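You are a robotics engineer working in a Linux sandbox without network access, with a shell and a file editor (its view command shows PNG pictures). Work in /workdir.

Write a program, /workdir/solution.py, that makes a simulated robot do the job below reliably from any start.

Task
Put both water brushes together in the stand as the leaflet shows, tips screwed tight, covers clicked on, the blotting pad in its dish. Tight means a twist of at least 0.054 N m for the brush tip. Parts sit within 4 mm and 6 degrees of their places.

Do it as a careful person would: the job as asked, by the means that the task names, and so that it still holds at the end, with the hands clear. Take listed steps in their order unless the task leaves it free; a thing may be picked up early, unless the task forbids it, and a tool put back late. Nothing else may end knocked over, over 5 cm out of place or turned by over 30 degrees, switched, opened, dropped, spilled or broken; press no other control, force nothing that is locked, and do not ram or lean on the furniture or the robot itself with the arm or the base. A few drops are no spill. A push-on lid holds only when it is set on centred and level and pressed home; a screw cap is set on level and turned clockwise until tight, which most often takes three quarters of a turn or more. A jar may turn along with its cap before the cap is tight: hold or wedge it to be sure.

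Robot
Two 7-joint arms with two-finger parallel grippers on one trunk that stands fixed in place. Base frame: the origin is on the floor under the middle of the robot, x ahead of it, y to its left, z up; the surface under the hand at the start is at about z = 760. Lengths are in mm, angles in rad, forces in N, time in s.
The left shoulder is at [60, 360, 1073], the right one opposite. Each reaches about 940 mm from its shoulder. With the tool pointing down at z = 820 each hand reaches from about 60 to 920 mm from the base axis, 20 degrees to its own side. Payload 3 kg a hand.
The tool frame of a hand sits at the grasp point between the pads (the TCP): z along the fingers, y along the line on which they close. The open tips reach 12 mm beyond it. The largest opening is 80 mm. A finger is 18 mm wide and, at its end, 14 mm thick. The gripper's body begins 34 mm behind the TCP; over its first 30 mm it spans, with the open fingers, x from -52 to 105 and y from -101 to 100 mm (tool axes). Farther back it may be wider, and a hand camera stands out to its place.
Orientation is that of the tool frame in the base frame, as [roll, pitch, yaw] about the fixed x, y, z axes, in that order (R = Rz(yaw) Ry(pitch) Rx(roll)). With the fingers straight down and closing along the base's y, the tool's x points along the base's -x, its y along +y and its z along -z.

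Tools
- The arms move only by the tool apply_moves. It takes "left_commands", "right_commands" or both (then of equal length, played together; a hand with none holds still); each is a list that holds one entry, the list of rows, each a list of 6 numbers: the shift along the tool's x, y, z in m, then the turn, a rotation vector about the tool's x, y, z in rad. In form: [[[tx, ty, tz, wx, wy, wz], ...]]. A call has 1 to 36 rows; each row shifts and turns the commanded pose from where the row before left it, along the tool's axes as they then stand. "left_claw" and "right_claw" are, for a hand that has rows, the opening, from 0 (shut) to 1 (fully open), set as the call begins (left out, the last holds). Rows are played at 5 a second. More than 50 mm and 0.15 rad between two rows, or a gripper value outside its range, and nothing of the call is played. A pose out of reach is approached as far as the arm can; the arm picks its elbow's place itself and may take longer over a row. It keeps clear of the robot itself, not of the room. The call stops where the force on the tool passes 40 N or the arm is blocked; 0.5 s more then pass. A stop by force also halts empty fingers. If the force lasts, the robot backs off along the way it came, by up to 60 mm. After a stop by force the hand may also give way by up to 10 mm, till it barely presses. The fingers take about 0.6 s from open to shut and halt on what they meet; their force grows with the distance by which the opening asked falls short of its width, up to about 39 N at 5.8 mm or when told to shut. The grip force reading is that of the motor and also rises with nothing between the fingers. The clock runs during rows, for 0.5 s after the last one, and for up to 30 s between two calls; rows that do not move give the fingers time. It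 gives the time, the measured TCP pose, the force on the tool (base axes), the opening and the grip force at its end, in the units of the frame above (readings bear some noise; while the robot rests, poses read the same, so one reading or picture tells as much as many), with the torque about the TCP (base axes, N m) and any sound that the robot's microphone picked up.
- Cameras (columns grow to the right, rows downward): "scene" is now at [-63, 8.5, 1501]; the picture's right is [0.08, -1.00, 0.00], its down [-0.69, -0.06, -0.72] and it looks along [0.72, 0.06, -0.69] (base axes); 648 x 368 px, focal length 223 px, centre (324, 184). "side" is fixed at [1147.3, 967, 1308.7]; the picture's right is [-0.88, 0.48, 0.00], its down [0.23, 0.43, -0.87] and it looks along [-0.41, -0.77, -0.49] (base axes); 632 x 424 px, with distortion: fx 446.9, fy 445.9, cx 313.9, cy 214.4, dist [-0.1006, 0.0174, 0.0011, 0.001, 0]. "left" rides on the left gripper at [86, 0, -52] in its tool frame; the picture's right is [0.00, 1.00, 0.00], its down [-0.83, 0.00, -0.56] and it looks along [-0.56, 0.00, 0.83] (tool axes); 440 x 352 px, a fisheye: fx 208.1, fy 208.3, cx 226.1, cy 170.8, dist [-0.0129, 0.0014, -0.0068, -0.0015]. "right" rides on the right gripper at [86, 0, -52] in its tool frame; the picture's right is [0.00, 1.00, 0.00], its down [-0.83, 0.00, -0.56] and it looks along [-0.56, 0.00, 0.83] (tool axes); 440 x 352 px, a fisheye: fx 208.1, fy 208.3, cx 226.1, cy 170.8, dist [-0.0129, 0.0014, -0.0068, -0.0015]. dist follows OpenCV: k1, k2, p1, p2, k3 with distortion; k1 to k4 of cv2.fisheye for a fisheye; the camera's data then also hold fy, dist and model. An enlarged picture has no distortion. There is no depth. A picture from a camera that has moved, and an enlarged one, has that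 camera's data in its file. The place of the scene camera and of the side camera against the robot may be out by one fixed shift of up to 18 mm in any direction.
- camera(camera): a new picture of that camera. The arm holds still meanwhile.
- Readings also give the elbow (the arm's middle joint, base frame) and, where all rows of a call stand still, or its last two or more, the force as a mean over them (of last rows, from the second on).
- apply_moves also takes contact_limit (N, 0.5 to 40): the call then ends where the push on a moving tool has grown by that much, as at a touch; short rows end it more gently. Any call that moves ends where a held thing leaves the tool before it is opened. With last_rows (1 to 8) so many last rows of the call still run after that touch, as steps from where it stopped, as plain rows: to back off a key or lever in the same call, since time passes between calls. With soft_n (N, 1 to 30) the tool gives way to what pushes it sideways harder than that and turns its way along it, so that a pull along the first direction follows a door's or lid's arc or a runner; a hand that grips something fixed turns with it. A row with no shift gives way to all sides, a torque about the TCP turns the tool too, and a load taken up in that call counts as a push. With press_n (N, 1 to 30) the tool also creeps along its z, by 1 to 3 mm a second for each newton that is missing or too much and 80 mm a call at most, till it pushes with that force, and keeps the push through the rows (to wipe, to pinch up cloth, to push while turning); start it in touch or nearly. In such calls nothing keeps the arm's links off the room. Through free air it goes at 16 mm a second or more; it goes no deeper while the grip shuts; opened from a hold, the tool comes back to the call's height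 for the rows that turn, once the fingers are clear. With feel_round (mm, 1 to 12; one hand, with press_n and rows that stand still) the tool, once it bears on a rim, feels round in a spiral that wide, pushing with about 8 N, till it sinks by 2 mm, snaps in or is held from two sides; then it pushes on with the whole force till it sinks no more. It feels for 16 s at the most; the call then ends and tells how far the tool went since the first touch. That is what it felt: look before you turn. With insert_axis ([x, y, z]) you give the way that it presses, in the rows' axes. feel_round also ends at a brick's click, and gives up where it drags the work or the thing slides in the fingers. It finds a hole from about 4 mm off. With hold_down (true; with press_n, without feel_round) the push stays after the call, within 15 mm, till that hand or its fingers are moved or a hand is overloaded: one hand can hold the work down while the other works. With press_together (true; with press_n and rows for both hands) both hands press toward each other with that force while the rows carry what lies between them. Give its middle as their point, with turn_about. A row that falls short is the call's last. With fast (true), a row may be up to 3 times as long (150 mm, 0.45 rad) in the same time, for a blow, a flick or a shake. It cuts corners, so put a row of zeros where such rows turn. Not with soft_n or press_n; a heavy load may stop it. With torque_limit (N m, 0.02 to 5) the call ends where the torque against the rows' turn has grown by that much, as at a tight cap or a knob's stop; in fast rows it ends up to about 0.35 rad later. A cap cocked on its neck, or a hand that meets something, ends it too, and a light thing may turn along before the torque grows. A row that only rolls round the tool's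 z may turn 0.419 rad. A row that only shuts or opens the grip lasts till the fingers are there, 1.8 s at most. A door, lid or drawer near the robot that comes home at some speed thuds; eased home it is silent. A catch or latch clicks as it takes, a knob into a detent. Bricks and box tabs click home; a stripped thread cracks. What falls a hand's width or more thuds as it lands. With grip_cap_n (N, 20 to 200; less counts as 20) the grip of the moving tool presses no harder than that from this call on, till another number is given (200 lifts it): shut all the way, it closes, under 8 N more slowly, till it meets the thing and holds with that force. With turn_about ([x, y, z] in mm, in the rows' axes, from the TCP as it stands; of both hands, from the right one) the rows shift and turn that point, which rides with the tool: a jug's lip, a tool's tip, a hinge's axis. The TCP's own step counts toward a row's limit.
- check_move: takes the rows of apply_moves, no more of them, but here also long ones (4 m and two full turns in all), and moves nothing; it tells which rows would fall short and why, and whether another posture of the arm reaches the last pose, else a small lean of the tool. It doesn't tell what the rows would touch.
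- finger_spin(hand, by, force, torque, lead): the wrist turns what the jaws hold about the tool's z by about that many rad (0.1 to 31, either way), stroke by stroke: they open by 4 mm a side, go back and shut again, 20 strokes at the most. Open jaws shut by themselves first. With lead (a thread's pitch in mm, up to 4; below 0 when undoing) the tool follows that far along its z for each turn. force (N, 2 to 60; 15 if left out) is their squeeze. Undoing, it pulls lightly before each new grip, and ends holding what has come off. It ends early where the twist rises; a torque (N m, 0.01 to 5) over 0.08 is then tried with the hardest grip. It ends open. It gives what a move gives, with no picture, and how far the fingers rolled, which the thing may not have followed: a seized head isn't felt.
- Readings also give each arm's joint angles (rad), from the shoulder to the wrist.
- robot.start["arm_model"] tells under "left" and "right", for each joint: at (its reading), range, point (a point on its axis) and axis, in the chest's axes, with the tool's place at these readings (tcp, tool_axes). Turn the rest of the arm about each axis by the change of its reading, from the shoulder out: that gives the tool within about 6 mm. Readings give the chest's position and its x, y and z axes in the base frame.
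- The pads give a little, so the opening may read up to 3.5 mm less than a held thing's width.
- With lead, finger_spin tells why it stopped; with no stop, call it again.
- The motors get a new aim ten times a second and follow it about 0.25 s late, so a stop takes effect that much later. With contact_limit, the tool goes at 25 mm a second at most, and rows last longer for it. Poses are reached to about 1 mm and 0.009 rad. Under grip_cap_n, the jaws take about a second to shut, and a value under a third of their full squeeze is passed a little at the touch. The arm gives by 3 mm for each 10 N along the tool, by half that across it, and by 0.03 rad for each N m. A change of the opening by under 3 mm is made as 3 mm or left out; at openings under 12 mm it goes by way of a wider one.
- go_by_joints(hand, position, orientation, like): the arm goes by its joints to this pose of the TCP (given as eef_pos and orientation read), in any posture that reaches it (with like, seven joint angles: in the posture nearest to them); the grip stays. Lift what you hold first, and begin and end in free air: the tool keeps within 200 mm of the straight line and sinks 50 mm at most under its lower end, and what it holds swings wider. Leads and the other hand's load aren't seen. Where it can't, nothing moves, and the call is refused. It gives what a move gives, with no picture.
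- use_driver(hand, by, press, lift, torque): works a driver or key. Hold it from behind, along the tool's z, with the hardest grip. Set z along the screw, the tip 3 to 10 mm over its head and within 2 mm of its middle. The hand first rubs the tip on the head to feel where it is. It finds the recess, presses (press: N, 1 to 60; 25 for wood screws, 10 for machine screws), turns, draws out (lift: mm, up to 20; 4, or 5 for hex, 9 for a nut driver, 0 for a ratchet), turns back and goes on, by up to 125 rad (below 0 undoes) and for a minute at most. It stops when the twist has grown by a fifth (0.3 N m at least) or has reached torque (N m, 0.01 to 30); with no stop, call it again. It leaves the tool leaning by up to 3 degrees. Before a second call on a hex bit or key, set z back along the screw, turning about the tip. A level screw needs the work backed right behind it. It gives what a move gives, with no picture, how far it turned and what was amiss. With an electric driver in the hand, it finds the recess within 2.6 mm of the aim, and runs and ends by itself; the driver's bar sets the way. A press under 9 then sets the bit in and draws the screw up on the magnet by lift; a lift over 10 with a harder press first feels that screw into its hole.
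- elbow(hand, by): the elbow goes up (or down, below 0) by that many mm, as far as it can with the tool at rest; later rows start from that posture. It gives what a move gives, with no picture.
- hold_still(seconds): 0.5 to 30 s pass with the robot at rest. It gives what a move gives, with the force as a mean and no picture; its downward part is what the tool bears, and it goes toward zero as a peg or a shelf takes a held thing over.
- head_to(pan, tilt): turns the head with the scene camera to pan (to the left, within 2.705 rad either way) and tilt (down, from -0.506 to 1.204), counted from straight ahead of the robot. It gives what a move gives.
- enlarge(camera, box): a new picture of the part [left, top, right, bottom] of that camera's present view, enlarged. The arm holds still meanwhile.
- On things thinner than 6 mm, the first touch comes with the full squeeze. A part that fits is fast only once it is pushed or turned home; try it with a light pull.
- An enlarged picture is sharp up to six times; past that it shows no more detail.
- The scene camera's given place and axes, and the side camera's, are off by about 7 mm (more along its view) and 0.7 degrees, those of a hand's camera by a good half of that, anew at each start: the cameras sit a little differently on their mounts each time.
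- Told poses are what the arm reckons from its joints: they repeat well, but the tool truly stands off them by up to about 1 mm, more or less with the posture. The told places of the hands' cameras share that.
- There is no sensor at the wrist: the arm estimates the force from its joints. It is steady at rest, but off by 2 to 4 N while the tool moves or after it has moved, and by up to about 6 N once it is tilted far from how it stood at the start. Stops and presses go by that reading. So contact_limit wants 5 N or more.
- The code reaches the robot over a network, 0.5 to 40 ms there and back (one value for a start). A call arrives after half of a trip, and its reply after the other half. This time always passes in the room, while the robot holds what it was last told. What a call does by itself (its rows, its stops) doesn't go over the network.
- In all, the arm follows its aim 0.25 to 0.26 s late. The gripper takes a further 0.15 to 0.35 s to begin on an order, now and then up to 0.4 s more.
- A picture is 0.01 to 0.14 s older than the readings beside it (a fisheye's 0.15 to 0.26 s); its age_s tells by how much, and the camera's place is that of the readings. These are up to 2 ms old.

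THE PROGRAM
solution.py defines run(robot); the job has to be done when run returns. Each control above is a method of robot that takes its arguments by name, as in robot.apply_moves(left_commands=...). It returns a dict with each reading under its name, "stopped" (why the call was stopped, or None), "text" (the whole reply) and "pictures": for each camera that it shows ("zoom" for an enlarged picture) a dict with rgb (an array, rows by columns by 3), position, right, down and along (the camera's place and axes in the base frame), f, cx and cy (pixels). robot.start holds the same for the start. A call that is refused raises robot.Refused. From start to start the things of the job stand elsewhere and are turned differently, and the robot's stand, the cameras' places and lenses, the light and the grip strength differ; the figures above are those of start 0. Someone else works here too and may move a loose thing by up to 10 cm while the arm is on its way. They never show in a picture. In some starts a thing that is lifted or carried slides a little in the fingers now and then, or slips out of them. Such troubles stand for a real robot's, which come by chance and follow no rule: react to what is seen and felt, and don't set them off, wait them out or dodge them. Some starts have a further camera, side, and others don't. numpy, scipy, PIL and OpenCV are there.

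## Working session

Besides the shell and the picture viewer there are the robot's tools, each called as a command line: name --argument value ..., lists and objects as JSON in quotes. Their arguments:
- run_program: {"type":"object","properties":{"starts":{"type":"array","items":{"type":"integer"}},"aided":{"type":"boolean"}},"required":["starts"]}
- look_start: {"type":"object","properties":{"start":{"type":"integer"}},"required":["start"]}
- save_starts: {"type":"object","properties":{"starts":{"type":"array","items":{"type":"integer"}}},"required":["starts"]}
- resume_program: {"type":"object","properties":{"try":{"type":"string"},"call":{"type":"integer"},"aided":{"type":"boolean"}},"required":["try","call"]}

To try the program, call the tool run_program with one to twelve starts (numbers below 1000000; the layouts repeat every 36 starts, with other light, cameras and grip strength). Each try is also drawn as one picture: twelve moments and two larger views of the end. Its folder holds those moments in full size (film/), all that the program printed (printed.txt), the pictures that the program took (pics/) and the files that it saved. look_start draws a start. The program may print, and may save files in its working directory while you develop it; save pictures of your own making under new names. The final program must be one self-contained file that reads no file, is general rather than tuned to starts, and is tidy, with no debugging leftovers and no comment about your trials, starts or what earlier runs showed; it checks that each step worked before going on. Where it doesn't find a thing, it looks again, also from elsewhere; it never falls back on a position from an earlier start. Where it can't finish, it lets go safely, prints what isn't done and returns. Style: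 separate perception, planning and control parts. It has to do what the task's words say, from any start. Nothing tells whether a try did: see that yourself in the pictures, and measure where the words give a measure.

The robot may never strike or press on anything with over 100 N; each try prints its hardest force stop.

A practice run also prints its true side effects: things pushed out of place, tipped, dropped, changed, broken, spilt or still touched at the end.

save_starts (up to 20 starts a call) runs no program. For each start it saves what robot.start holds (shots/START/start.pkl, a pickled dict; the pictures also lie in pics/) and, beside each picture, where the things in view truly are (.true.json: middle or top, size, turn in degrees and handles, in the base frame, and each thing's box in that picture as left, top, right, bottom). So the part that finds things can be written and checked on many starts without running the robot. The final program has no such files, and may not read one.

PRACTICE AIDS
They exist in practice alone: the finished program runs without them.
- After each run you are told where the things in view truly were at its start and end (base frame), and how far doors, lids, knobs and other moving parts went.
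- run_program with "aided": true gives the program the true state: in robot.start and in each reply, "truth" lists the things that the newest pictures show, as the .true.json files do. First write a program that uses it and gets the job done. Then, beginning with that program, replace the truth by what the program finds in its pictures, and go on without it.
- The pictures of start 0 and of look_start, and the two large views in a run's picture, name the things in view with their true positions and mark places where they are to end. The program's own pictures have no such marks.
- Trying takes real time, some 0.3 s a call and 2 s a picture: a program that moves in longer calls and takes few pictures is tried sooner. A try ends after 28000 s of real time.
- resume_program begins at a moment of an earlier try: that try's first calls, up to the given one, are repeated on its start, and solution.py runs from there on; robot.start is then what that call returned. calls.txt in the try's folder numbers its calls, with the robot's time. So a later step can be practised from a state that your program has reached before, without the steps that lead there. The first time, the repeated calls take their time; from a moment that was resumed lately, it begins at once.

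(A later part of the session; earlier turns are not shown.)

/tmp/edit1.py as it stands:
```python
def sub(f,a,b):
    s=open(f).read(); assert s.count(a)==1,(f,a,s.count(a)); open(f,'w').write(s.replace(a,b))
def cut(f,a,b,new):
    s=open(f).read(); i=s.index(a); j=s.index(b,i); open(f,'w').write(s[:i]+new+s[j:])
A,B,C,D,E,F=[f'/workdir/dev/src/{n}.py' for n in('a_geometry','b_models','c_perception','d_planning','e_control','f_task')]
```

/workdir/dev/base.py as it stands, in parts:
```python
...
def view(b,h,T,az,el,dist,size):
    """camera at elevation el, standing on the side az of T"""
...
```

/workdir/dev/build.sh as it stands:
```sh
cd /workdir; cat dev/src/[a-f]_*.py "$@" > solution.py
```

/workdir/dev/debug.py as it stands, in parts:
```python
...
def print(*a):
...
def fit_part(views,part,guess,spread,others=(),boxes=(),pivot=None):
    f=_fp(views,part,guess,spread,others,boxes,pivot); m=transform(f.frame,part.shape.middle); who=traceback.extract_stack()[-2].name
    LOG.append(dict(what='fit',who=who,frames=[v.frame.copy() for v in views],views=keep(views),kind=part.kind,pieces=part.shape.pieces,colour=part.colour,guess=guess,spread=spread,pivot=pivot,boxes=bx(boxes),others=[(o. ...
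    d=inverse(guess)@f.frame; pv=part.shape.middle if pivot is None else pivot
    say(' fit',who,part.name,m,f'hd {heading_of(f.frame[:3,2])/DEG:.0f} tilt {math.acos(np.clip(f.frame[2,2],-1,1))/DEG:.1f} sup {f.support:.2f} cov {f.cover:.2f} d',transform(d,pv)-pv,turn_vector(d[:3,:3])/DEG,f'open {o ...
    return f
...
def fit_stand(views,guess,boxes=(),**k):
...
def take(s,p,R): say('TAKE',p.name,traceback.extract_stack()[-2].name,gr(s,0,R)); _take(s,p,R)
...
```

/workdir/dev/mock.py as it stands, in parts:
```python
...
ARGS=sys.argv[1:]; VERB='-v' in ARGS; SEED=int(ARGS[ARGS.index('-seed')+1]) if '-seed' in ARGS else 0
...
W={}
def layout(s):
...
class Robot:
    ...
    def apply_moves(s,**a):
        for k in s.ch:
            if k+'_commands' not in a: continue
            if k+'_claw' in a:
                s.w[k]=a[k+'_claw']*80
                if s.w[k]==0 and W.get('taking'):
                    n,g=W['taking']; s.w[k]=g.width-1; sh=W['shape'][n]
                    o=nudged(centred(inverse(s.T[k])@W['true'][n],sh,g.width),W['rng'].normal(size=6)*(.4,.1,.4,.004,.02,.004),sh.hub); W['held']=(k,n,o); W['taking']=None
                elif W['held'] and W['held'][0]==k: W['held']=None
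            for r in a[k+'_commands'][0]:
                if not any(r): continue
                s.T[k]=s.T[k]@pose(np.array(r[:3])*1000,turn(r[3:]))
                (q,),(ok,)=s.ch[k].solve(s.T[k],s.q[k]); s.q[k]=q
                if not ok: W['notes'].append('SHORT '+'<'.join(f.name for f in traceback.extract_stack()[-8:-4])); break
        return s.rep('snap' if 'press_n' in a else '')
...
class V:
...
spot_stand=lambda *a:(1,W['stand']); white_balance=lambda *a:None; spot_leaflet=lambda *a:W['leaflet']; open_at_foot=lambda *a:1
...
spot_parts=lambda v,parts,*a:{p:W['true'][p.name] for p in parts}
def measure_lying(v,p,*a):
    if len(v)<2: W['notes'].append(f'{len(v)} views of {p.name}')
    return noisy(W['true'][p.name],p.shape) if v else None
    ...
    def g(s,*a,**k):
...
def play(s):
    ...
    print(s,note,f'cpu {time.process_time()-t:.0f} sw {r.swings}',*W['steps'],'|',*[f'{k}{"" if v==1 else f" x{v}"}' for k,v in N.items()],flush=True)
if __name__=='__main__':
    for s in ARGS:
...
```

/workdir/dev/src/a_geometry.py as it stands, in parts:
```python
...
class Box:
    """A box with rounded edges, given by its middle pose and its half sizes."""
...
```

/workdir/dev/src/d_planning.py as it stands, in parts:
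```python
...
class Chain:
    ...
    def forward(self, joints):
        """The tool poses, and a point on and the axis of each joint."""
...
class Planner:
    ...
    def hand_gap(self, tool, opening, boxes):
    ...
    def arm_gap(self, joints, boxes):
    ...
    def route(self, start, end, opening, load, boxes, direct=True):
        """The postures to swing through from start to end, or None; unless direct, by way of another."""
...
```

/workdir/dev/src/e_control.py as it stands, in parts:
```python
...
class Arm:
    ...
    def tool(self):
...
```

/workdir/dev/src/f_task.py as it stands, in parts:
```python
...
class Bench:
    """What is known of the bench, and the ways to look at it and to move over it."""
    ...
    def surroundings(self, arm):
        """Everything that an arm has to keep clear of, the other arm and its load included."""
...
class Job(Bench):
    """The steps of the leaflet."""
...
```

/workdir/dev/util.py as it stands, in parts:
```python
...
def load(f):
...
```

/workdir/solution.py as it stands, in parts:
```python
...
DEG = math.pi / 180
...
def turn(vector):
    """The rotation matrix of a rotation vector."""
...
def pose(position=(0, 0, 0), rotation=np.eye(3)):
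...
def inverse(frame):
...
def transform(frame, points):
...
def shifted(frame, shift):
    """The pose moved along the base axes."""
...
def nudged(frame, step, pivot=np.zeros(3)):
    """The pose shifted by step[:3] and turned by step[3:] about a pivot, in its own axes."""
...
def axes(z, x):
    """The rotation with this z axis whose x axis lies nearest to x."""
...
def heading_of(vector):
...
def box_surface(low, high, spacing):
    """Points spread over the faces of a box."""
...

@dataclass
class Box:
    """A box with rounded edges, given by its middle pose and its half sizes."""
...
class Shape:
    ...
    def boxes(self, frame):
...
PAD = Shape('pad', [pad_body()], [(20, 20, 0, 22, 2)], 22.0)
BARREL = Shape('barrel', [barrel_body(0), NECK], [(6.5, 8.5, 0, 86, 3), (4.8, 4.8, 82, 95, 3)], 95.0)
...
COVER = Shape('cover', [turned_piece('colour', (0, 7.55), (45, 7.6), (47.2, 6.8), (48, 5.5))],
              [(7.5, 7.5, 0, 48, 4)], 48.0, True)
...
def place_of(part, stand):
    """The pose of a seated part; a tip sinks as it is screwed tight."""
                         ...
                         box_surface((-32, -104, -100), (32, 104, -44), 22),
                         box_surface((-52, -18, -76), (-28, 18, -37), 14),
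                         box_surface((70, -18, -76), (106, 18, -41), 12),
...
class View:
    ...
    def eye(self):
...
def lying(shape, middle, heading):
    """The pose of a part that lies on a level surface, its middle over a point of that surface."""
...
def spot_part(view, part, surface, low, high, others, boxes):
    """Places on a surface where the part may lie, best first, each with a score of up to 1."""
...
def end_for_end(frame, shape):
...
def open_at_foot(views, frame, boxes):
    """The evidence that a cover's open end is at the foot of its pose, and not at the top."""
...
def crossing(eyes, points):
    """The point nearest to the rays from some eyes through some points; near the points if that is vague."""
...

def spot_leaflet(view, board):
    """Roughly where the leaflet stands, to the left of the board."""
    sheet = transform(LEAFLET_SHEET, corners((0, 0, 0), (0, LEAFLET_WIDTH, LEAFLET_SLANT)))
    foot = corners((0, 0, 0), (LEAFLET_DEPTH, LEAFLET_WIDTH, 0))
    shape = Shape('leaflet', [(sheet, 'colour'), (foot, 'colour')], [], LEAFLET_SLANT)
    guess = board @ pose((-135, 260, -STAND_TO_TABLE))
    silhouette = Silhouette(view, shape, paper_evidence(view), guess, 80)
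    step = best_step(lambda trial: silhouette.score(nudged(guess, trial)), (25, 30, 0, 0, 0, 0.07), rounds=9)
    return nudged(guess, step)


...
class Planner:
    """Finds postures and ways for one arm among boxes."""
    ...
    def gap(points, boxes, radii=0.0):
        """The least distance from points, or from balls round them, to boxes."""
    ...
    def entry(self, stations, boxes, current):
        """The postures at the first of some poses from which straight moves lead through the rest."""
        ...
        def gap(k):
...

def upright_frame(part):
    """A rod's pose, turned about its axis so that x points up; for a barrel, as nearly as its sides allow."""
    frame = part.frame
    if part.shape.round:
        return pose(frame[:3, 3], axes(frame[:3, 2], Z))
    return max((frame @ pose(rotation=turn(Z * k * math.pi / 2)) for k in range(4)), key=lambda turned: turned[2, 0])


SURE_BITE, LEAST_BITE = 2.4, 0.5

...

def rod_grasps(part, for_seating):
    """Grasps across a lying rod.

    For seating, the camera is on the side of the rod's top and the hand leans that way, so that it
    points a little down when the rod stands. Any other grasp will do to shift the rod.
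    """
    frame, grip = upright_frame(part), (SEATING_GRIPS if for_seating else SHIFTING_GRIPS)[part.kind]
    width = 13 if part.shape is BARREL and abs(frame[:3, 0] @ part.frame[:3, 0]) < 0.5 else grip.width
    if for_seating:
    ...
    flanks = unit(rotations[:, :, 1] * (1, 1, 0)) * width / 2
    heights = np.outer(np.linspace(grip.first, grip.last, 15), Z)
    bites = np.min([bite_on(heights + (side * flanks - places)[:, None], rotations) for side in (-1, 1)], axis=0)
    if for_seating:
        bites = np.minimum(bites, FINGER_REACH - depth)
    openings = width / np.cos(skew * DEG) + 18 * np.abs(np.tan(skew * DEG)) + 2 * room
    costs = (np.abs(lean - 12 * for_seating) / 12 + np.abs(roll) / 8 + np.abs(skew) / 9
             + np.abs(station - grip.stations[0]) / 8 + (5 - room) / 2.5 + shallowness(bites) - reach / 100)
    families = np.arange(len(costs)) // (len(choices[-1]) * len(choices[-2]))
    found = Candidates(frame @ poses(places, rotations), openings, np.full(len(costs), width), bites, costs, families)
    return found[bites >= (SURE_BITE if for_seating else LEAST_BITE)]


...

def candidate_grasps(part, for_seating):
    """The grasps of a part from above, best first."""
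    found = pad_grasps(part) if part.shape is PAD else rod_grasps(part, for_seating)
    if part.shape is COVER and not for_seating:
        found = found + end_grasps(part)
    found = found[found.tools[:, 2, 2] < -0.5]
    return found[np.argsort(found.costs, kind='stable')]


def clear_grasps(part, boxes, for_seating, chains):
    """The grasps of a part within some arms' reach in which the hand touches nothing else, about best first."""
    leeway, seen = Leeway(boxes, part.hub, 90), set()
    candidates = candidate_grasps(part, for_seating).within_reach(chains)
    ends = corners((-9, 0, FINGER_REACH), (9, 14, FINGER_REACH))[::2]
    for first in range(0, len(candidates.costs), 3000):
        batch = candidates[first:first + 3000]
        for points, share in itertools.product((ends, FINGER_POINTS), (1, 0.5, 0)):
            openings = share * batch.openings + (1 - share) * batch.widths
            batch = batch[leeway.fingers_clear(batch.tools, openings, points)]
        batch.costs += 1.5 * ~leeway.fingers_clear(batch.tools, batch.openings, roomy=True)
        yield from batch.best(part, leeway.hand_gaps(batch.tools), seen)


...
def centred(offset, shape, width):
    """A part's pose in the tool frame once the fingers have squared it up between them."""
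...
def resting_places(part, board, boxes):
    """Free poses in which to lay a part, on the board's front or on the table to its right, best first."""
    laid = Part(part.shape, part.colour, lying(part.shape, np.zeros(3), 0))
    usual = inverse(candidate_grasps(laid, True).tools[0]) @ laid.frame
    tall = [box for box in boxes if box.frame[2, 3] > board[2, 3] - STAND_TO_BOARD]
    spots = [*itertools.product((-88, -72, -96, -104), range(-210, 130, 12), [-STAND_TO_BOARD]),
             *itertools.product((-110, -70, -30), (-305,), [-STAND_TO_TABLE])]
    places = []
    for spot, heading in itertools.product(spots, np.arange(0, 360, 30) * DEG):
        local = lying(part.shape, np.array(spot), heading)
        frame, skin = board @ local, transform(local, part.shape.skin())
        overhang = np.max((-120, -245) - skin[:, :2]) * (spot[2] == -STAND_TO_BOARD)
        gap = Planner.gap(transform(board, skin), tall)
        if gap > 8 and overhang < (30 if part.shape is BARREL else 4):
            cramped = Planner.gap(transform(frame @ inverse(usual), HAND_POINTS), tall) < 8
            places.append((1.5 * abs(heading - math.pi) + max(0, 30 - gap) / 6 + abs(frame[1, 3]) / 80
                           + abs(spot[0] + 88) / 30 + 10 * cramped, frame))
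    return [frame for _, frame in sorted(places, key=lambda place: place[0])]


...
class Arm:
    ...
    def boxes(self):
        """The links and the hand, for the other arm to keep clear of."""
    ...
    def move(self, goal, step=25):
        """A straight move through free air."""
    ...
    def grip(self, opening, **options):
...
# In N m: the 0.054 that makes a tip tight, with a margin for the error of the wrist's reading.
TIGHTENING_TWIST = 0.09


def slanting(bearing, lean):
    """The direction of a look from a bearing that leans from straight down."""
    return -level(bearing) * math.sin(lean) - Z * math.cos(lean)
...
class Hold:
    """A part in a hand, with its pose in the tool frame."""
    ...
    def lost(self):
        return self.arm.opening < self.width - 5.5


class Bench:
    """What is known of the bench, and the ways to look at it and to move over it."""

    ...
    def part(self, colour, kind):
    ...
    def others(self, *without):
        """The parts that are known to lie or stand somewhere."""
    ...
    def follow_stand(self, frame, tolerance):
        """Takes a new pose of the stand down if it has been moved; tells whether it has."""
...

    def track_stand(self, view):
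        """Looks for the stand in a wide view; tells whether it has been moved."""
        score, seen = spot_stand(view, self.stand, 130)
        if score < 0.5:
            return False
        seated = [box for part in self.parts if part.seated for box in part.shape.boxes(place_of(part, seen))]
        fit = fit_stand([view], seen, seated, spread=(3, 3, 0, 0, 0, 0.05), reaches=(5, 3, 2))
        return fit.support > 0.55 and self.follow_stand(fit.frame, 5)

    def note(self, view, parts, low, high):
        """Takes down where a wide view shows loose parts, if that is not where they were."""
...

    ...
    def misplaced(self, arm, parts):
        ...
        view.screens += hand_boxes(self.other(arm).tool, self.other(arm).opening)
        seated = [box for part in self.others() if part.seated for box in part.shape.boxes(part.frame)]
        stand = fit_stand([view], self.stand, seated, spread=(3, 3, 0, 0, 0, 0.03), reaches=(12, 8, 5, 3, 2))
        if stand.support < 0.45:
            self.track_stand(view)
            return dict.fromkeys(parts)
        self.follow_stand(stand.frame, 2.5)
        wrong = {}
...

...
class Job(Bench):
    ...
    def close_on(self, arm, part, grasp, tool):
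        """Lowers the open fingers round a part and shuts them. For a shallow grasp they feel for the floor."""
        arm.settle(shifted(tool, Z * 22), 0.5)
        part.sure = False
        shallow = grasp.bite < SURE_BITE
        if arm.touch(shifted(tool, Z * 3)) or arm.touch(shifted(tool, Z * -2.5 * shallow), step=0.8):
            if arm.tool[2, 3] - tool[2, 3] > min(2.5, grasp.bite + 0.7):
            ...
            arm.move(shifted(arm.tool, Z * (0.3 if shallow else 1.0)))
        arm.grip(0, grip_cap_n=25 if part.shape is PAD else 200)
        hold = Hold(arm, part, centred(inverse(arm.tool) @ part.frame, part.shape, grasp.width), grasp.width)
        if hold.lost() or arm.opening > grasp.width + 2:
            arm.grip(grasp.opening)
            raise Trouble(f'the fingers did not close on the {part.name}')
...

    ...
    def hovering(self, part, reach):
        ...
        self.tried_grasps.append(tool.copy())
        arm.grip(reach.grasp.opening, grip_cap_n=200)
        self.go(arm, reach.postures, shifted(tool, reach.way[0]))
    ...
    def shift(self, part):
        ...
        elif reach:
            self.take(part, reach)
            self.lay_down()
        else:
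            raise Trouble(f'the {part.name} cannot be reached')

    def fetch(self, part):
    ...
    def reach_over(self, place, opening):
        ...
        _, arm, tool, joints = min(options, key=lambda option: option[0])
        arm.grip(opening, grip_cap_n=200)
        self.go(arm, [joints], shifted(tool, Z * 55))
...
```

```bash
cd /workdir && cat > /tmp/e8.py <<'EOF'
exec(open('/tmp/edit1.py').read())
# gentle closing, firm grip only for seating
sub(F,'''TIGHTENING_TWIST = 0.09
''','''TIGHTENING_TWIST = 0.09

# In N: the limits of the squeeze for picking things up, and for pushing them into their seats.
GENTLE_GRIP, FULL_GRIP = 20, 200
''')
sub(F,'''        arm.grip(0, grip_cap_n=25 if part.shape is PAD else 200)
        hold = Hold(arm, part, centred(inverse(arm.tool) @ part.frame, part.shape, grasp.width), grasp.width)
        if hold.lost() or arm.opening > grasp.width + 2:
''','''        arm.grip(0, grip_cap_n=GENTLE_GRIP)
        hold = Hold(arm, part, centred(inverse(arm.tool) @ part.frame, part.shape, grasp.width), grasp.width)
        if hold.askew():
            arm.move(shifted(arm.tool, Z * 5), step=1)
        if hold.lost() or hold.askew():
''')
sub(F,'''        """Lowers the open fingers round a part and shuts them. For a shallow grasp they feel for the floor."""
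''','''        """Lowers the open fingers round a part and shuts them.

        For a shallow grasp they feel for the floor. A part that is wedged askew comes free when it is lifted a little.
        """
''')
sub(F,'''        return self.arm.opening < self.width - 5.5
''','''        return self.arm.opening < self.width - 5.5

    def askew(self):
        return self.arm.opening > self.width + 2
''')
sub(F,'arm.grip(reach.grasp.opening, grip_cap_n=200)','arm.grip(reach.grasp.opening, grip_cap_n=FULL_GRIP)')
sub(F,'arm.grip(opening, grip_cap_n=200)','arm.grip(opening, grip_cap_n=FULL_GRIP)')
sub(F,'''                self.take(part, reach)
                return
''','''                self.take(part, reach)
                if part.shape is not PAD:
                    reach.arm.grip(0, grip_cap_n=FULL_GRIP)
                return
''')
# the stand is looked for again when its edges fit badly
sub(F,'''        seated = [box for part in self.others() if part.seated for box in part.shape.boxes(part.frame)]
        stand = fit_stand([view], self.stand, seated, spread=(3, 3, 0, 0, 0, 0.03), reaches=(12, 8, 5, 3, 2))
        if stand.support < 0.45:
            self.track_stand(view)
            return dict.fromkeys(parts)
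''','''        stand = self.see_stand(view, self.stand, (12, 8, 5, 3, 2))
        if stand.support < 0.8 and self.track_stand(view):
            stand = self.see_stand(view, self.stand, (3, 2))
        if stand.support < 0.45:
            return dict.fromkeys(parts)
''')
cut(F,'    def track_stand(self, view):','    def note(self','''    def see_stand(self, view, guess, reaches):
        """Fits the stand's edges in a view, as far as the seated parts do not hide them."""
        seated = [box for part in self.parts if part.seated for box in part.shape.boxes(place_of(part, guess))]
        return fit_stand([view], guess, seated, spread=(3, 3, 0, 0, 0, 0.04), reaches=reaches)

    def track_stand(self, view):
        """Looks for the stand all over a view; tells whether it has been moved."""
        score, seen = spot_stand(view, self.stand, 130)
        if score < 0.5:
            return False
        fit = self.see_stand(view, seen, (5, 3, 2))
        return fit.support > 0.55 and self.follow_stand(fit.frame, 5)

''')
sub(F,'measure_lying(','measure_loose(')
# rods that stand on end
cut(C,'def measure_lying(','def spot_leaflet(','''def measure_loose(views, part, others, boxes):
    """The pose of a loose part from close views, or None if it is not in them. A rod may also stand on end."""
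    shape = part.shape
    surface = pose(part.hub - Z * transform(lying(shape, np.zeros(3), 0), shape.hub)[2])
    spots = [(view, *spot) for view in views
             for spot in spot_part(view, part, surface, (-75, -75), (75, 75), others, boxes)[:1] if spot[0] > 0.4]
    if not spots:
        return None
    hub = crossing([view.eye for view, _, _ in spots], [transform(frame, shape.hub) for _, _, frame in spots])
    heading = heading_of(max(spots, key=lambda spot: spot[1])[2][:3, 0 if shape is PAD else 2])

    def trial(guess, spread):
        guess = shifted(guess, hub - transform(guess, shape.hub))
        fit = fit_part(views, part, guess, spread, others, boxes, shape.hub)
        score = fit.support + fit.cover
        if shape is BARREL:
            score -= 0.045 * abs(guess[2, 1])
        if shape is COVER:
            unmoved = part.sure and np.linalg.norm(part.hub - hub) < 5
            score += open_at_foot(views, fit.frame, boxes) / 3 + 0.2 * unmoved * fit.frame[:3, 2] @ part.frame[:3, 2]
        return score, fit

    flips, rolls = (0,) if shape is PAD else (0, 180), (0, 90) if shape is BARREL else (0,)
    trials = [trial(lying(shape, np.zeros(3), heading + flip * DEG) @ pose(rotation=turn(Z * roll * DEG)),
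                    (2.5, 2.5, 2.5, 0.12, 0.12, 0.08 if shape is PAD else 0)) for flip in flips for roll in rolls]
    if shape is not PAD and max(fit.support + fit.cover for _, fit in trials) < 1.5:
        on_end = [np.eye(4), end_for_end(np.eye(4), shape)] if shape is COVER else [np.eye(4)]
        trials += [trial(guess, (6, 6, 6, 0, 0, 0 if shape.round else 0.8)) for guess in on_end]
    fit = max(trials, key=lambda entry: entry[0])[1]
    return fit.frame if fit.credible and fit.cover + fit.support > 1.2 else None


''')
cut(D,'def upright_frame(part):','SURE_BITE, LEAST_BITE','''def facing_frame(part):
    """A rod's pose, turned about its axis so that x points up, or to the robot if the rod stands on end.

    A barrel's is turned as nearly so as its sides allow.
    """
    frame = part.frame
    outward = Z if abs(frame[2, 2]) < 0.9 else -X
    if part.shape.round:
        return pose(frame[:3, 3], axes(frame[:3, 2], outward))
    return max((frame @ pose(rotation=turn(Z * k * math.pi / 2)) for k in range(4)),
               key=lambda turned: turned[:3, 0] @ outward)


''')
for f in (D,F):
    s=open(f).read(); open(f,'w').write(s.replace('upright_frame(','facing_frame('))
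# wedging cost
sub(D,'''@dataclass
class Grip:''','''def wedging(part, boxes, skew, station):
    """How deep fingers that stand askew would drive a rod into the boxes as they turn it about a station."""
    heights, radii = np.transpose([(height, radius) for radius, _, low, high, _ in part.shape.bounds
                                   for height in np.linspace(low + 4, high - 4, 4)])
    before, after = (nudged(facing_frame(part), [0, 0, 0, angle, 0, 0], Z * station) for angle in (0, skew))
    gaps = [Planner.gap(transform(frame, np.outer(heights, Z)), boxes, radii) for frame in (before, after)]
    return max(0, min(0, gaps[0]) - gaps[1])


@dataclass
class Grip:''')
sub(D,'def rod_grasps(part, for_seating):','def rod_grasps(part, boxes, for_seating):')
sub(D,'''    families = np.arange(len(costs)) // (len(choices[-1])''','''    for angle, height in itertools.product(skews, grip.stations):
        costs[(skew == angle) & (station == height)] += wedging(part, boxes, angle * DEG, height)
    families = np.arange(len(costs)) // (len(choices[-1])''')
sub(D,'def candidate_grasps(part, for_seating):','def candidate_grasps(part, boxes, for_seating):')
sub(D,'else rod_grasps(part, for_seating)','else rod_grasps(part, boxes, for_seating)')
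sub(D,'candidate_grasps(part, for_seating).within','candidate_grasps(part, boxes, for_seating).within')
sub(D,'candidate_grasps(laid, True)','candidate_grasps(laid, [], True)')
sub(B,'box_surface((-52, -18, -76), (-28, 18, -37), 14)','box_surface((-52, -18, -76), (-28, 18, -35), 14)')
EOF
python3 /tmp/e8.py && sed -i 's/measure_lying/measure_loose/g' dev/mock.py && sed -i "s/'measure_lying'/'trial'/" dev/debug.py && sh dev/build.sh && awk 'length>120{print FILENAME": "FNR}' solution.py; cat dev/lab.py | head -20; ls /tmp/*.txt /tmp/*.log 2>/dev/null
```

```text
import glob,pickle,time,json,sys
for _f in sorted(glob.glob('/workdir/dev/src/[a-f]_*.py')): exec(compile(open(_f).read(),_f,'exec'))
exec(open('/workdir/dev/util.py').read())
np.set_printoptions(precision=2,suppress=True,linewidth=200)
def draw(view,things,scale=1,boxes=(),text=''):
    im=cv2.resize(np.clip(view.rgb,0,255).astype(np.uint8)[:,:,::-1],None,fx=scale,fy=scale,interpolation=cv2.INTER_CUBIC)
    for shape,frame in things:
        P,N=shape_outline(shape,boxes)(view,frame)
        for u in view.project(transform(frame,P)): cv2.circle(im,tuple(np.round(((u+.5)*scale-.5)*16).astype(int)),10,(0,255,0),-1,cv2.LINE_AA,4)
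    cv2.putText(im,text,(3,14),0,0.45,(0,255,255),1)
    return im
def drawbox(im,view,box,scale=1):
    C=transform(box.frame,corners(-box.half,box.half)); U=((view.project(C)+.5)*scale).astype(int)
    for i in range(8):
        for b in(1,2,4):
            if not i&b: cv2.line(im,tuple(U[i]),tuple(U[i|b]),(0,0,255),1,cv2.LINE_AA)
def sheet(ims,cols,out='/tmp/m.png'):
    H=max(i.shape[0] for i in ims);W=max(i.shape[1] for i in ims); M=np.zeros(((len(ims)+cols-1)//cols*H,cols*W,3),np.uint8)
    for k,i in enumerate(ims): M[k//cols*H:k//cols*H+i.shape[0],k%cols*W:k%cols*W+i.shape[1]]=i
    cv2.imwrite(out,M)
/tmp/d0.txt
/tmp/d1.txt
/tmp/fz0.txt
/tmp/fz1.txt
/tmp/l9.txt
/tmp/m0.txt
/tmp/m1.txt
```

```bash
cd /workdir && export OMP_NUM_THREADS=1 OPENBLAS_NUM_THREADS=1; cat /tmp/m0.txt /tmp/m1.txt | sort -n > /tmp/m_v7.txt; (python3 dev/mock.py $(seq 0 2 35) > /tmp/m0.txt 2>&1 & python3 dev/mock.py $(seq 1 2 35) > /tmp/m1.txt 2>&1; wait); cat /tmp/m0.txt /tmp/m1.txt | sort -n > /tmp/m_v8.txt; diff <(sed -E 's/cpu [0-9]+ sw [0-9]+//' /tmp/m_v7.txt) <(sed -E 's/cpu [0-9]+ sw [0-9]+//' /tmp/m_v8.txt) | grep '^[<>]' | sort -k2,2n -s | cut -c1-220; grep -c Done /tmp/m_v8.txt
```

```text
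< 0   mpadL0 bbarL0 obarR0 btip*R6 btipR1 otipR2 bcov*L5 bcovR1 ocovR1 | Done.
> 0   mpadL0 bbarL0 bbarL0 bbarL0 bbarL0 bbarL1 bbarL0 bbarL0 bbarL0 bbarL0 bbarL0 bbar*L2 bbarL1 bbarL0 | blue barrel slipped out. x14 no watcher blue barrel Giving up: the blue barrel slipped out. Not done: blue barrel
< 1   mpadR0 bcov>>L3[ -0. -12.] bcov*L11 bbar*L-0 bbarR2 obar*R2 obarR2 btipL1 otip*R4 otipR1 bcovR1 ocovL1 | Done.
> 1   mpadR0 bcov>>L3[ -0. -12.] bcov*L11 bbar*L-0 bbarR2 bbarR0 bbarR0 bbarR0 bbarR0 bbarR0 | blue barrel slipped out. x7 no watcher blue barrel x3 right arm has no clear way. x10 Giving up: the right arm has no clear w
< 2   mpadR0 bbarL0 obar*R6 obarL1 btipL3 otip*L6 otipL1 bcovR2 ocovR1 | Done.
> 2   mpadR0 bbarL0 bbarL0 bbar*L-0 bbarR1 bbarR0 bbarR0 bbarR0 bbarR0 bbarR0 bbarR0 bbarR0 bbarR0 bbarR0 | blue barrel slipped out. x14 Giving up: the blue barrel slipped out. Not done: blue barrel, orange barrel, blue 
< 3   mpadL2 btip>>L11[-8. 95.] btip*L9b2.1 bbarL0 obarR0 btipR1 otipL4 bcovL1 ocovL3 | Done.
> 3   mpadL2 bbarL1 bbarL1 bbar*L-0 bbarL1 bbarR0 bbarR0 bbarR0 bbarR0 bbarR0 bbarR0 bbarR0 bbarL0 bbarL0 | blue tip cannot be reached. x6 blue barrel slipped out. x14 Giving up: the blue barrel slipped out. Not done: bl
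< 4   mpadR0 btip>>L4[-19.  23.] bbarL1 obarR0 btip*R1~ btipR1 otipL1 bcovR1 ocov*R3 ocovL1 | Done.
> 4   mpadR0 btip>>L4[-19.  23.] bbarL1 bbarL0 bbarL1 bbarL0 bbarL0 bbarL0 bbarL0 bbarL0 bbarL0 bbarL0 bbarL0 bbarL0 | blue barrel slipped out. x14 Giving up: the blue barrel slipped out. Not done: blue barrel, orange ba
< 5   mpadR0 bcov*R11 bbar*L0 bbarR1 obarR0 btipL3 otipR2 bcovR1 ocovR1 | no watcher magenta pad Done.
> 5   mpadR0 bcov*R16 bbar*L0 bbarR1 bbarR0 bbarR0 bbarR0 bbarR0 bbarR0 | no watcher magenta pad blue barrel slipped out. x7 no watcher blue barrel x2 right arm has no clear way. x7 Giving up: the right arm has no clear 
< 6   mpadR0 bbarL3 obarR0 btip*L10~ btipR1 otipR0 bcovL3 ocov*R2 ocovL1 | Done.
> 6   mpadR0 bbarL3 bbarL0 bbarL0 bbarL0 bbarL0 bbarL0 bbarL0 bbarL0 bbarL0 bbarL1 bbar*L2 bbarR1 bbarR0 | blue barrel slipped out. x14 Giving up: the blue barrel slipped out. Not done: blue barrel, orange barrel, blue t
< 7   mpadR0 bbarL0 obarR0 btip*L3 btipR1 otipR5 bcovR1 ocovR1 | Done.
> 7   mpadR0 bbarL0 bbarL0 bbarL0 bbarL0 bbarL1 bbarL0 bbarL0 bbarL0 bbarL0 bbarL0 bbarL1 bbar*L2 bbarR1 | blue barrel slipped out. x14 Giving up: the blue barrel slipped out. Not done: blue barrel, orange barrel, blue t
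< 8   mpadR0 bbarL3 obarR0 btipL0 otipR7 bcovL1 ocovL3 | Done.
> 8   mpadR0 bbarL3 bbarL0 bbarL0 bbarL0 bbarL0 bbarL0 bbarL0 bbarL0 bbarL0 bbarL0 bbarL0 bbarL0 | blue barrel slipped out. x14 Giving up: the blue barrel slipped out. Not done: blue barrel, orange barrel, blue tip, oran
< 9   mpadR0 bbarL1 obarR0 btipL4 otipR4 bcov*L5~ bcovR1 ocovR1 | Done.
> 9   mpadR0 bbarL3 bbarL1 bbar*L-0 bbarR1 bbarR0 bbarR0 bbarR0 bbarR0 bbarR0 bbarR0 bbarR0 bbarR0 bbarR0 | blue barrel slipped out. x14 no watcher blue barrel x2 Giving up: the blue barrel slipped out. Not done: blue ba
< 10   mpadR1 bbarL1 obarR0 btipR0 otip*R5 otipL1 bcovL2 ocovL0 | Done.
> 10   mpadR1 bbarL1 bbarL1 bbarL1 bbarL2 bbarL2 bbarL1 bbarL0 bbarL0 bbarL0 bbarL0 bbarL0 bbarL1 | blue barrel slipped out. x14 Giving up: the blue barrel slipped out. Not done: blue barrel, orange barrel, blue tip, ora
< 11   mpadR0 bbarL0 obarR0 btip*R4 btipR1 otipR4 bcovL1 ocovR1 | Done.
> 11   mpadR0 bbarL1 bbarL0 bbarL2 bbarL1 bbarL1 bbarL0 bbarL0 bbarL0 bbarL0 bbarL0 bbar*L2 bbarL1 bbarL0 | blue barrel slipped out. x14 no watcher blue barrel Giving up: the blue barrel slipped out. Not done: blue barre
< 12   mpadR0 bbar*L-0 bbarR2 obarR0 btip*L10 btipR1 otipL0 bcovL0 ocovR1 | Done.
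> 12   mpadR0 bbar*L-0 bbarR2 bbarR1 bbarR1 bbarR1 bbarR1 bbarR1 bbarR1 bbarR1 bbarR1 bbarR1 bbarR1 bbarR1 | blue barrel slipped out. x14 no watcher blue barrel x10 Giving up: the blue barrel slipped out. Not done: blue 
< 13   mpadR0 otip>>R2[-7. 10.] otip*L12b1.4 btip*L6b2.2 bbar*L-0 bbarL2 obarR0 btipR1 otipL1 bcovR1 ocovR1 | Done.
> 13   mpadR0 otip>>R2[-7. 10.] otip*L12b1.4 btip*L6b2.2 bbar*L-0 bbarL2 bbarL0 bbarL0 bbarL0 bbarL0 bbarL0 bbarL0 bbarL0 bbarL0 bbarL0 bbarL0 bbarL0 | blue barrel slipped out. x14 Giving up: the blue barrel slipped out.
< 14   mpadR0 bbarL0 obarR0 btipL5 otipR1 bcovL1 ocovL1 | Done.
> 14   mpadR0 bbarL0 bbarL0 bbarL0 bbarL0 bbarL0 bbarL0 bbarL0 bbarL0 bbarL0 bbarL0 bbarL0 bbarL0 | blue barrel slipped out. x14 Giving up: the blue barrel slipped out. Not done: blue barrel, orange barrel, blue tip, ora
< 15   mpadR0 bcov*R3 bbarL3 obarR0 btip*L4 btipR1 otipR1 bcovL1 ocovR1 | no watcher magenta pad Done.
> 15   mpadR0 bcov*R3 bbarL3 bbarL0 bbar*L-0 bbarR2 bbarR0 bbarR0 bbarR0 bbarR0 bbarR0 bbarR0 bbarR0 bbarR0 bbarR0 | no watcher magenta pad blue barrel slipped out. x14 no watcher blue barrel x4 Giving up: the blue barre
< 16   mpadR3 bbarL0 obarR0 btipL1 otipL0 bcovR1 ocovR1 | Done.
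> 16   mpadR3 bbarL0 bbarL0 bbarL0 bbarL0 bbarL0 bbarL0 bbarL1 bbarL1 bbar*L3 bbarR1 bbarR0 bbarR0 bbarR0 | blue barrel slipped out. x14 Giving up: the blue barrel slipped out. Not done: blue barrel, orange barrel, blue 
< 17   mpadL0 bbarL0 obarR0 btipL1 otipR2 bcov*L5~ bcovR1 ocovR1 | Done.
> 17   mpadL0 bbarL0 bbar*L-0 bbarR1 bbarR0 bbarR0 bbarR0 bbarR0 bbarR0 bbarR0 bbarR0 bbarR0 bbarR0 bbarR0 | blue barrel slipped out. x14 Giving up: the blue barrel slipped out. Not done: blue barrel, orange barrel, blue
< 18   mpadR0 bbarL1 obarR1 btipR1 otip*R6 otipL1 bcovL2 ocovL1 | Done.
> 18   mpadR0 otip*R4 bbarL1 bbarL0 bbarL0 bbarL0 bbarL0 bbarL0 bbarL0 bbarL0 bbarL0 bbarL0 bbarL0 bbarL0 | blue barrel slipped out. x14 Giving up: the blue barrel slipped out. Not done: blue barrel, orange barrel, blue 
< 19   mpadR0 bbarL0 obarR0 btipL0 otip*R1 otipR1 bcovL3 ocovR1 | Done.
> 19   mpadR0 bbarL0 bbarL0 bbarL0 bbarL0 bbarL0 bbarL0 bbarL0 bbarL0 bbarL1 bbarL1 bbar*L3 bbarR2 bbarR0 | blue barrel slipped out. x14 Giving up: the blue barrel slipped out. Not done: blue barrel, orange barrel, blue 
< 20   mpadR0 otip*L3 bbarL3 obarR0 btipL3 otipR1 bcovL4 ocovR0 | no watcher magenta pad Done.
> 20   mpadR0 otip*L3 bbarL3 bbar*L-0 bbar*L0 bbarR2 bbarR0 bbarR0 bbarR0 bbarR0 bbarR0 bbarR0 bbarR0 bbarR0 bbarR0 bbarR1 | no watcher magenta pad blue barrel slipped out. x14 no watcher blue barrel x8 Giving up: the bl
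< 21   mpadR0 bbarL0 obarR0 btip>>L4[-31.  -5.]~ btip>>L6[-22.  -6.]~ btip>>L7[-18.  -9.]~ btipR1 otipR0 bcov*L1 bcovR1 ocovR2 | Done.
> 21   mpadR0 bbarL3 bbar*L-0 bbarL1 bbarL0 bbarL0 bbarL0 bbarL0 bbarL0 bbarL0 bbarL0 bbarL0 bbarL0 bbarL0 | blue barrel slipped out. x14 Giving up: the blue barrel slipped out. Not done: blue barrel, orange barrel, blue
< 22   mpadR0 bbarL1 obarR0 btipL1 otipR0 bcovL3 ocovR1 | Done.
> 22   mpadR0 bbarL1 bbarL0 bbarL0 bbarL0 bbarL1 bbarL0 | blue barrel slipped out. x7 left arm has no clear way. x10 Giving up: the left arm has no clear way. While clearing up: the left arm has no clear way. Not done: b
< 23   mpadL0 bbarL0 obarR0 btip*L5 btipR1 otipL5 bcovL5 ocovR3 | Done.
> 23   mpadL0 bbarL0 bbarL0 bbarL0 bbarL0 bbarL0 bbarL0 bbarL0 bbarL0 bbarL0 bbarL0 bbarL0 bbarL0 | blue barrel slipped out. x14 Giving up: the blue barrel slipped out. Not done: blue barrel, orange barrel, blue tip, ora
< 24   mpadL0 otip>>R8[-19.  -8.] ocov*L7 bbarL0 obarR0 btipR1 otipR1 bcovR1 ocovR1 | Done.
> 24   mpadL0 otip>>R8[-19.  -8.] ocov*L7 bbarL0 bbarL0 bbarL0 bbarL0 bbarL0 bbarL0 bbarL0 bbarL0 bbarL0 bbarL0 bbarL0 bbarL0 | blue barrel slipped out. x14 Giving up: the blue barrel slipped out. Not done: blue barrel, 
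< 25   mpadL2 otip*L6 bbarL0 obar*R7 obarL2 btipR3 otipL1 bcovR0 ocovR1 | Done.
> 25   mpadL2 otip*L6 bbarL0 bbarL0 bbarL0 bbarL0 bbarL0 bbarL0 bbarL0 bbarL1 bbar*L2 bbarL3 bbarL0 bbarL0 bbarL0 | blue barrel slipped out. x14 no watcher blue barrel x3 Giving up: the blue barrel slipped out. Not done:
< 26   mpadR0 bbarL1 obarR1 btip*R4 btipL1 otipL2 bcovL2 ocovR1 | Done.
> 26   mpadR0 bbarL1 bbarL0 bbarL0 bbarL0 bbarL0 bbarL0 bbarL0 bbarL0 bbarL0 bbarL0 bbarL0 bbarL0 | blue barrel slipped out. x14 Giving up: the blue barrel slipped out. Not done: blue barrel, orange barrel, blue tip, ora
< 27   mpad*L2~ mpadR0 bbarL0 obarR0 btipL1 otip*R3 otipR1 bcovR0 ocovR5 | Done.
> 27   mpad*L2~ mpadR0 bbar*L-0 bbarR1 bbarR0 bbarR0 bbarR0 bbarR0 bbarR0 bbarR0 bbarR0 bbarR0 bbarR0 bbarR0 bbarR0 | blue barrel slipped out. x14 Giving up: the blue barrel slipped out. Not done: blue barrel, orange bar
< 28   mpadR1 btip*L7 bbarL0 obarR0 btipL1 otipR0 bcov*L7 bcovR1 ocovR2 | Done.
> 28   mpadR1 btip*L10 bbarL0 bbarL0 bbarL0 bbarL0 bbarL0 bbarL0 bbarL0 bbarL0 bbarL1 bbar*L2 bbarL1 bbarL0 bbarL0 | blue barrel slipped out. x14 no watcher blue barrel x3 Giving up: the blue barrel slipped out. Not done
< 29   mpadR0 bcov*L7 bbarL0 obarR0 btipR3 otipL2 bcovR1 ocovR2 | Done.
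> 29   mpadR0 bcov*L7 bbarL0 bbarL0 bbarL0 bbarL0 bbarL0 bbarL0 bbarL0 bbarL0 bbarL0 bbarL0 bbar*L2 bbarL1 bbarL0 | blue barrel slipped out. x14 no watcher blue barrel Giving up: the blue barrel slipped out. Not done: bl
< 30   mpadR0 otip*L7 bbarL2 obarR5 btipR2 otipL1 bcov*L3 bcovL1 ocov*R0 ocovL1 | Done.
> 30   mpadR0 otip*L8 bbarL2 bbarL1 bbarL1 bbarL1 bbarL1 bbarL1 bbarL1 bbarL1 bbarL1 bbarL1 bbar*L2 bbarR4 bbarR1 | blue barrel slipped out. x14 Giving up: the blue barrel slipped out. Not done: blue barrel, orange barre
< 31   mpadR1 otip*L8b2.2 bbarL0 obarR0 btip*L4~ btipR1 otipR1 bcov*L3 bcovR1 ocovR1 | Done.
> 31   mpadR1 otip*L8b2.2 bbarL0 bbarL0 bbar*L-0 bbarL1 bbarL0 bbarL0 bbarL0 bbarL0 bbarL0 bbarL0 bbarL0 bbarL0 bbarL0 | blue barrel slipped out. x14 Giving up: the blue barrel slipped out. Not done: blue barrel, orange 
< 32   mpadR0 bbarL1 obarR0 btipL4 otipR1 bcovL4 ocovR2 | Done.
> 32   mpadR0 bbarL1 bbarL1 bbarL1 bbarL1 bbarL1 bbarL1 bbarL1 bbarL1 bbarL1 bbarL1 bbarL1 bbarL1 | blue barrel slipped out. x14 Giving up: the blue barrel slipped out. Not done: blue barrel, orange barrel, blue tip, ora
< 33   mpadR0 bbarL3 obarR0 btipR5 otipL0 bcov*L7 bcovR1 ocov*R6 ocovR1 | Done.
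> 33   mpadR0 bbarL3 bbar*L-0 bbarR2 bbarR0 bbarR0 bbarR0 bbarR0 bbarR0 bbarR0 bbarR0 bbarR0 bbarR0 bbarR0 | blue barrel slipped out. x14 no watcher blue barrel x8 Giving up: the blue barrel slipped out. Not done: blue b
< 34   mpadR0 bbar*L1 bbarR4 obarR0 btipL2 otipL2 bcovL0 ocovL2 | Done.
> 34   mpadR0 bbar*L1 bbarR4 bbarR1 bbarR1 bbarR1 bbarR1 bbarR1 bbarR1 bbarR1 bbarR1 bbarR1 bbarR1 bbarR1 | blue barrel slipped out. x14 no watcher blue barrel x5 Giving up: the blue barrel slipped out. Not done: blue ba
< 35   mpadR0 bbar*L-0 bbarR2 obarR0 btipL4 otip*L7 otipR1 bcovR0 ocovR1 | Done.
> 35   mpadR0 bbar*L-0 bbarR2 bbarR0 bbarR0 bbarR0 bbarR0 bbarR0 otip*R1 bbarR0 bbarR0 bbarR0 bbarR0 bbarR0 bbarR0 | blue barrel slipped out. x14 Giving up: the blue barrel slipped out. Not done: blue barrel, orange barr
0
```

```bash
cd /workdir && export OMP_NUM_THREADS=1 OPENBLAS_NUM_THREADS=1; python3 - <<'E'
exec(open('/tmp/edit1.py').read())
sub(B,'(-28, 18, -35), 14)','(-28, 18, -37), 14)')
sub('/workdir/dev/mock.py',"elif W['held'] and W['held'][0]==k: W['held']=None","elif W['held'] and W['held'][0]==k:\n                    if s.w[k]==0 and W['rng'].uniform()>=SLIP: s.w[k]=W['w']\n                    else: W['held']=None; W['true'][W['was'][0]]=W['was'][1] if s.w[k]==0 else W['true'][W['was'][0]]")
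sub('/workdir/dev/mock.py',"n,g=W['taking']; s.w[k]=g.width-1;","n,g=W['taking']; W['was']=(n,W['true'][n]); W['w']=s.w[k]=g.width-1;")
sub('/workdir/dev/mock.py',"W={}\n","W={}; import os; SLIP=float(os.environ.get('SLIP',0))\n")
E
cat > /tmp/stuck.py <<'E'
import sys; sys.argv=['x']+sys.argv[1:]
src=open('/workdir/dev/mock.py').read().replace("if __name__=='__main__':","if 0:")
exec(src)
import builtins
_go=Bench.go
def go(s,arm,postures,goal=None,alone=True):
    try: return _go(s,arm,postures,goal,alone)
    except Trouble as t:
        if not W.get('dumped'):
            W['dumped']=1
            builtins.print('STUCK',t,[f.name for f in traceback.extract_stack()[-8:-1]])
            for a in s.arms:
                b=s.surroundings(a)
                builtins.print(a.side,a.joints,a.tool[:3,3],a.tool[:3,2],a.opening,'gaps',a.planner.hand_gap(a.tool,a.opening,b),a.planner.arm_gap(a.joints,b),a.planner.hand_gap(a.tool,a.opening,s.boxes()),a.planner.arm_gap(a.joints,s.boxes()))
            builtins.print('to',postures)
            pickle.dump((arm.side,[a.joints for a in s.arms],[a.opening for a in s.arms],[(b.frame,b.half,b.rounding,b.overhangs) for b in s.boxes()]),open(f'/tmp/stuck{ARGS[0]}.pkl','wb'))
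        raise
Bench.go=go
play(int(ARGS[0]))
E
for s in 1 22; do SLIP=1 python3 /tmp/stuck.py $s 2>&1 | cut -c1-260 > /tmp/st$s.txt & done; wait; cat /tmp/st1.txt /tmp/st22.txt
```

```text
1  cpu 66 sw 783 mpadR0 bcov>>L3[ -0. -12.] bcov*L11 bbar*L-0 bbarR2 bbarR2 bbarR4 bbarR4 bbarR4 bbarR4 bbarR2 bbarR2 bbarR2 bbarR2 bbarR2 bbarR2 | blue barrel slipped out. x14 no watcher blue barrel x9 Giving up: the blue barrel slipped out. Not done: blue ba
22  cpu 25 sw 706 mpadR0 bbarL1 bbarL1 bbarL1 bbarL1 bbarL5 bbarL1 bbarL1 bbarL1 bbarL1 bbarL6 bbarL1 bbarL1 | blue barrel slipped out. x14 no watcher blue barrel x3 Giving up: the blue barrel slipped out. Not done: blue barrel, orange barrel, blue tip, orange
```

```bash
cd /workdir && export OMP_NUM_THREADS=1 OPENBLAS_NUM_THREADS=1; sed "s/^exec(src)/exec(src.replace(\"=W['was'][1] if s.w[k]==0\",\"=W['was'][1] if 0\"))/" /tmp/stuck.py > /tmp/stuck2.py; for s in 1 22; do SLIP=1 python3 /tmp/stuck2.py $s 2>&1 | cut -c1-260 > /tmp/st$s.txt & done; wait; cat /tmp/st1.txt /tmp/st22.txt;  SLIP=1 python3 /tmp/stuck2.py 5 2>&1 | cut -c1-260
```

```text
STUCK the right arm has no clear way ['assemble', 'persist', 'make_room', 'locate', 'survey', 'hv', 'rest']
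left [-0.45 -0.35  0.    2.2   0.    1.   -0.8 ] [ 514.87  579.71 1198.63] [ 0.26  0.12 -0.96] 29.0 gaps 37.0 40.0 37.0 40.0
right [ 0.59  1.01  0.09  0.95 -0.36  1.46 -2.41] [680.8   32.52 889.16] [-0.03 -0.37 -0.93] 0.0 gaps 29.710521084282206 40.0 29.710521084282206 40.0
to [array([-0.45, -0.35,  0.  ,  2.2 ,  0.  ,  1.  , -0.8 ])]
1  cpu 55 sw 499 mpadR0 bcov>>L3[ -0. -12.] bcov*L11 bbar*L-0 bbarR2 bbarR0 bbarR0 bbarR0 bbarR0 bbarR0 | blue barrel slipped out. x7 no watcher blue barrel x3 right arm has no clear way. x10 Giving up: the right arm has no clear way. While clearing up: the ri
STUCK the left arm has no clear way ['assemble', 'persist', 'make_room', 'locate', 'survey', 'hv', 'rest']
left [ 0.4   0.72 -0.01  1.47 -0.22  0.97 -2.11] [731.09 110.47 893.03] [ 0.06  0.17 -0.98] 0.0 gaps 37.0 9.78817226383785 37.0 9.78817226383785
right [-0.45 -0.35  0.    2.2   0.    1.   -0.8 ] [ 514.51 -579.74 1198.65] [ 0.26 -0.13 -0.96] 47.0 gaps 37.0 40.0 37.0 40.0
to [array([-0.45, -0.35,  0.  ,  2.2 ,  0.  ,  1.  , -0.8 ])]
22  cpu 20 sw 413 mpadR0 bbarL1 bbarL0 bbarL0 bbarL0 bbarL0 bbarL0 | blue barrel slipped out. x7 left arm has no clear way. x10 Giving up: the left arm has no clear way. While clearing up: the left arm has no clear way. Not done: blue barrel, orange barrel, bl
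STUCK the right arm has no clear way ['fit', 'seat', 'fetch', 'locate', 'survey', 'hv', 'rest']
left [-0.45 -0.35  0.    2.2   0.    1.   -0.8 ] [ 514.43  579.66 1198.57] [ 0.26  0.13 -0.96] 29.0 gaps 37.0 40.0 37.0 40.0
right [ 0.61  1.    0.09  0.95 -0.36  1.46 -2.39] [672.36  41.76 889.48] [-0.03 -0.37 -0.93] 0.0 gaps 29.998143234600384 40.0 29.998143234600384 40.0
to [array([-0.45, -0.35,  0.  ,  2.2 ,  0.  ,  1.  , -0.8 ])]
5  cpu 45 sw 512 mpadR0 bcov*R15 bbar*L0 bbarR1 bbarR0 bbarR0 bbarR0 bbarR0 bbarR0 | no watcher magenta pad blue barrel slipped out. x7 no watcher blue barrel x2 right arm has no clear way. x7 Giving up: the right arm has no clear way. While clearing up: the r
```

```bash
cd /workdir && export OMP_NUM_THREADS=1 OPENBLAS_NUM_THREADS=1; cat > /tmp/stuck3.py <<'E'
import sys
src=open('/workdir/dev/mock.py').read().replace("if __name__=='__main__':","if 0:")
exec(src)
for s in (1,22):
    side,J,O,Bx=pickle.load(open(f'/tmp/stuck{s}.pkl','rb'))
    L=layout(s); j=Job(Robot(L)); arm=j.arms[side=='right']; boxes=[Box(*b) for b in Bx]; q=J[side=='right']; P=arm.planner
    print(s,[ (b.frame[:3,3],b.half) for b in boxes[-12:] if b.frame[2,3]>800])
    path=np.linspace(q,P.rest,16); T=P.chain.forward(path)[0]
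    print([(round(P.hand_gap(t,0,boxes)),round(P.arm_gap(p,boxes))) for p,t in zip(path,T)])
    print(P.route(q,P.rest,0,None,boxes))
E
python3 /tmp/stuck3.py 2>&1 | cut -c1-400
```

```text
1 [(array([ 678.05,  -94.31, 1042.77]), array([ 6.5,  8.5, 43. ])), (array([ 654.88, -133.47, 1042.74]), array([4.8, 4.8, 6.5]))]
[(30, 40), (-2, 7), (-4, 8), (-7, 16), (10, 40), (37, 40), (37, 40), (37, 40), (37, 40), (37, 40), (37, 40), (37, 40), (37, 40), (37, 40), (37, 40), (37, 40)]
None
22 [(array([ 790.02,  125.04, 1050.86]), array([ 6.5,  8.5, 43. ])), (array([ 789.98,  170.52, 1052.12]), array([4.8, 4.8, 6.5]))]
[(37, 10), (20, -14), (-5, -7), (-6, 21), (-2, 40), (18, 40), (37, 40), (37, 40), (37, 40), (37, 40), (37, 40), (37, 40), (37, 40), (37, 40), (37, 40), (37, 40)]
None
```

```bash
cd /workdir && export OMP_NUM_THREADS=1 OPENBLAS_NUM_THREADS=1; (python3 dev/mock.py $(seq 0 2 35) > /tmp/m0.txt 2>&1 & python3 dev/mock.py $(seq 1 2 35) > /tmp/m1.txt 2>&1; wait); cat /tmp/m0.txt /tmp/m1.txt | sort -n > /tmp/m_v8.txt; diff <(sed -E 's/cpu [0-9]+ sw [0-9]+//' /tmp/m_v7.txt) <(sed -E 's/cpu [0-9]+ sw [0-9]+//' /tmp/m_v8.txt) | grep '^[<>]' | sort -k2,2n -s | cut -c1-200 | head -30; grep -c Done /tmp/m_v8.txt
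```

```text
Still running in the background as job /tmp/bash_jobs.1000/4e30f5e5588a (pid 2750).
```

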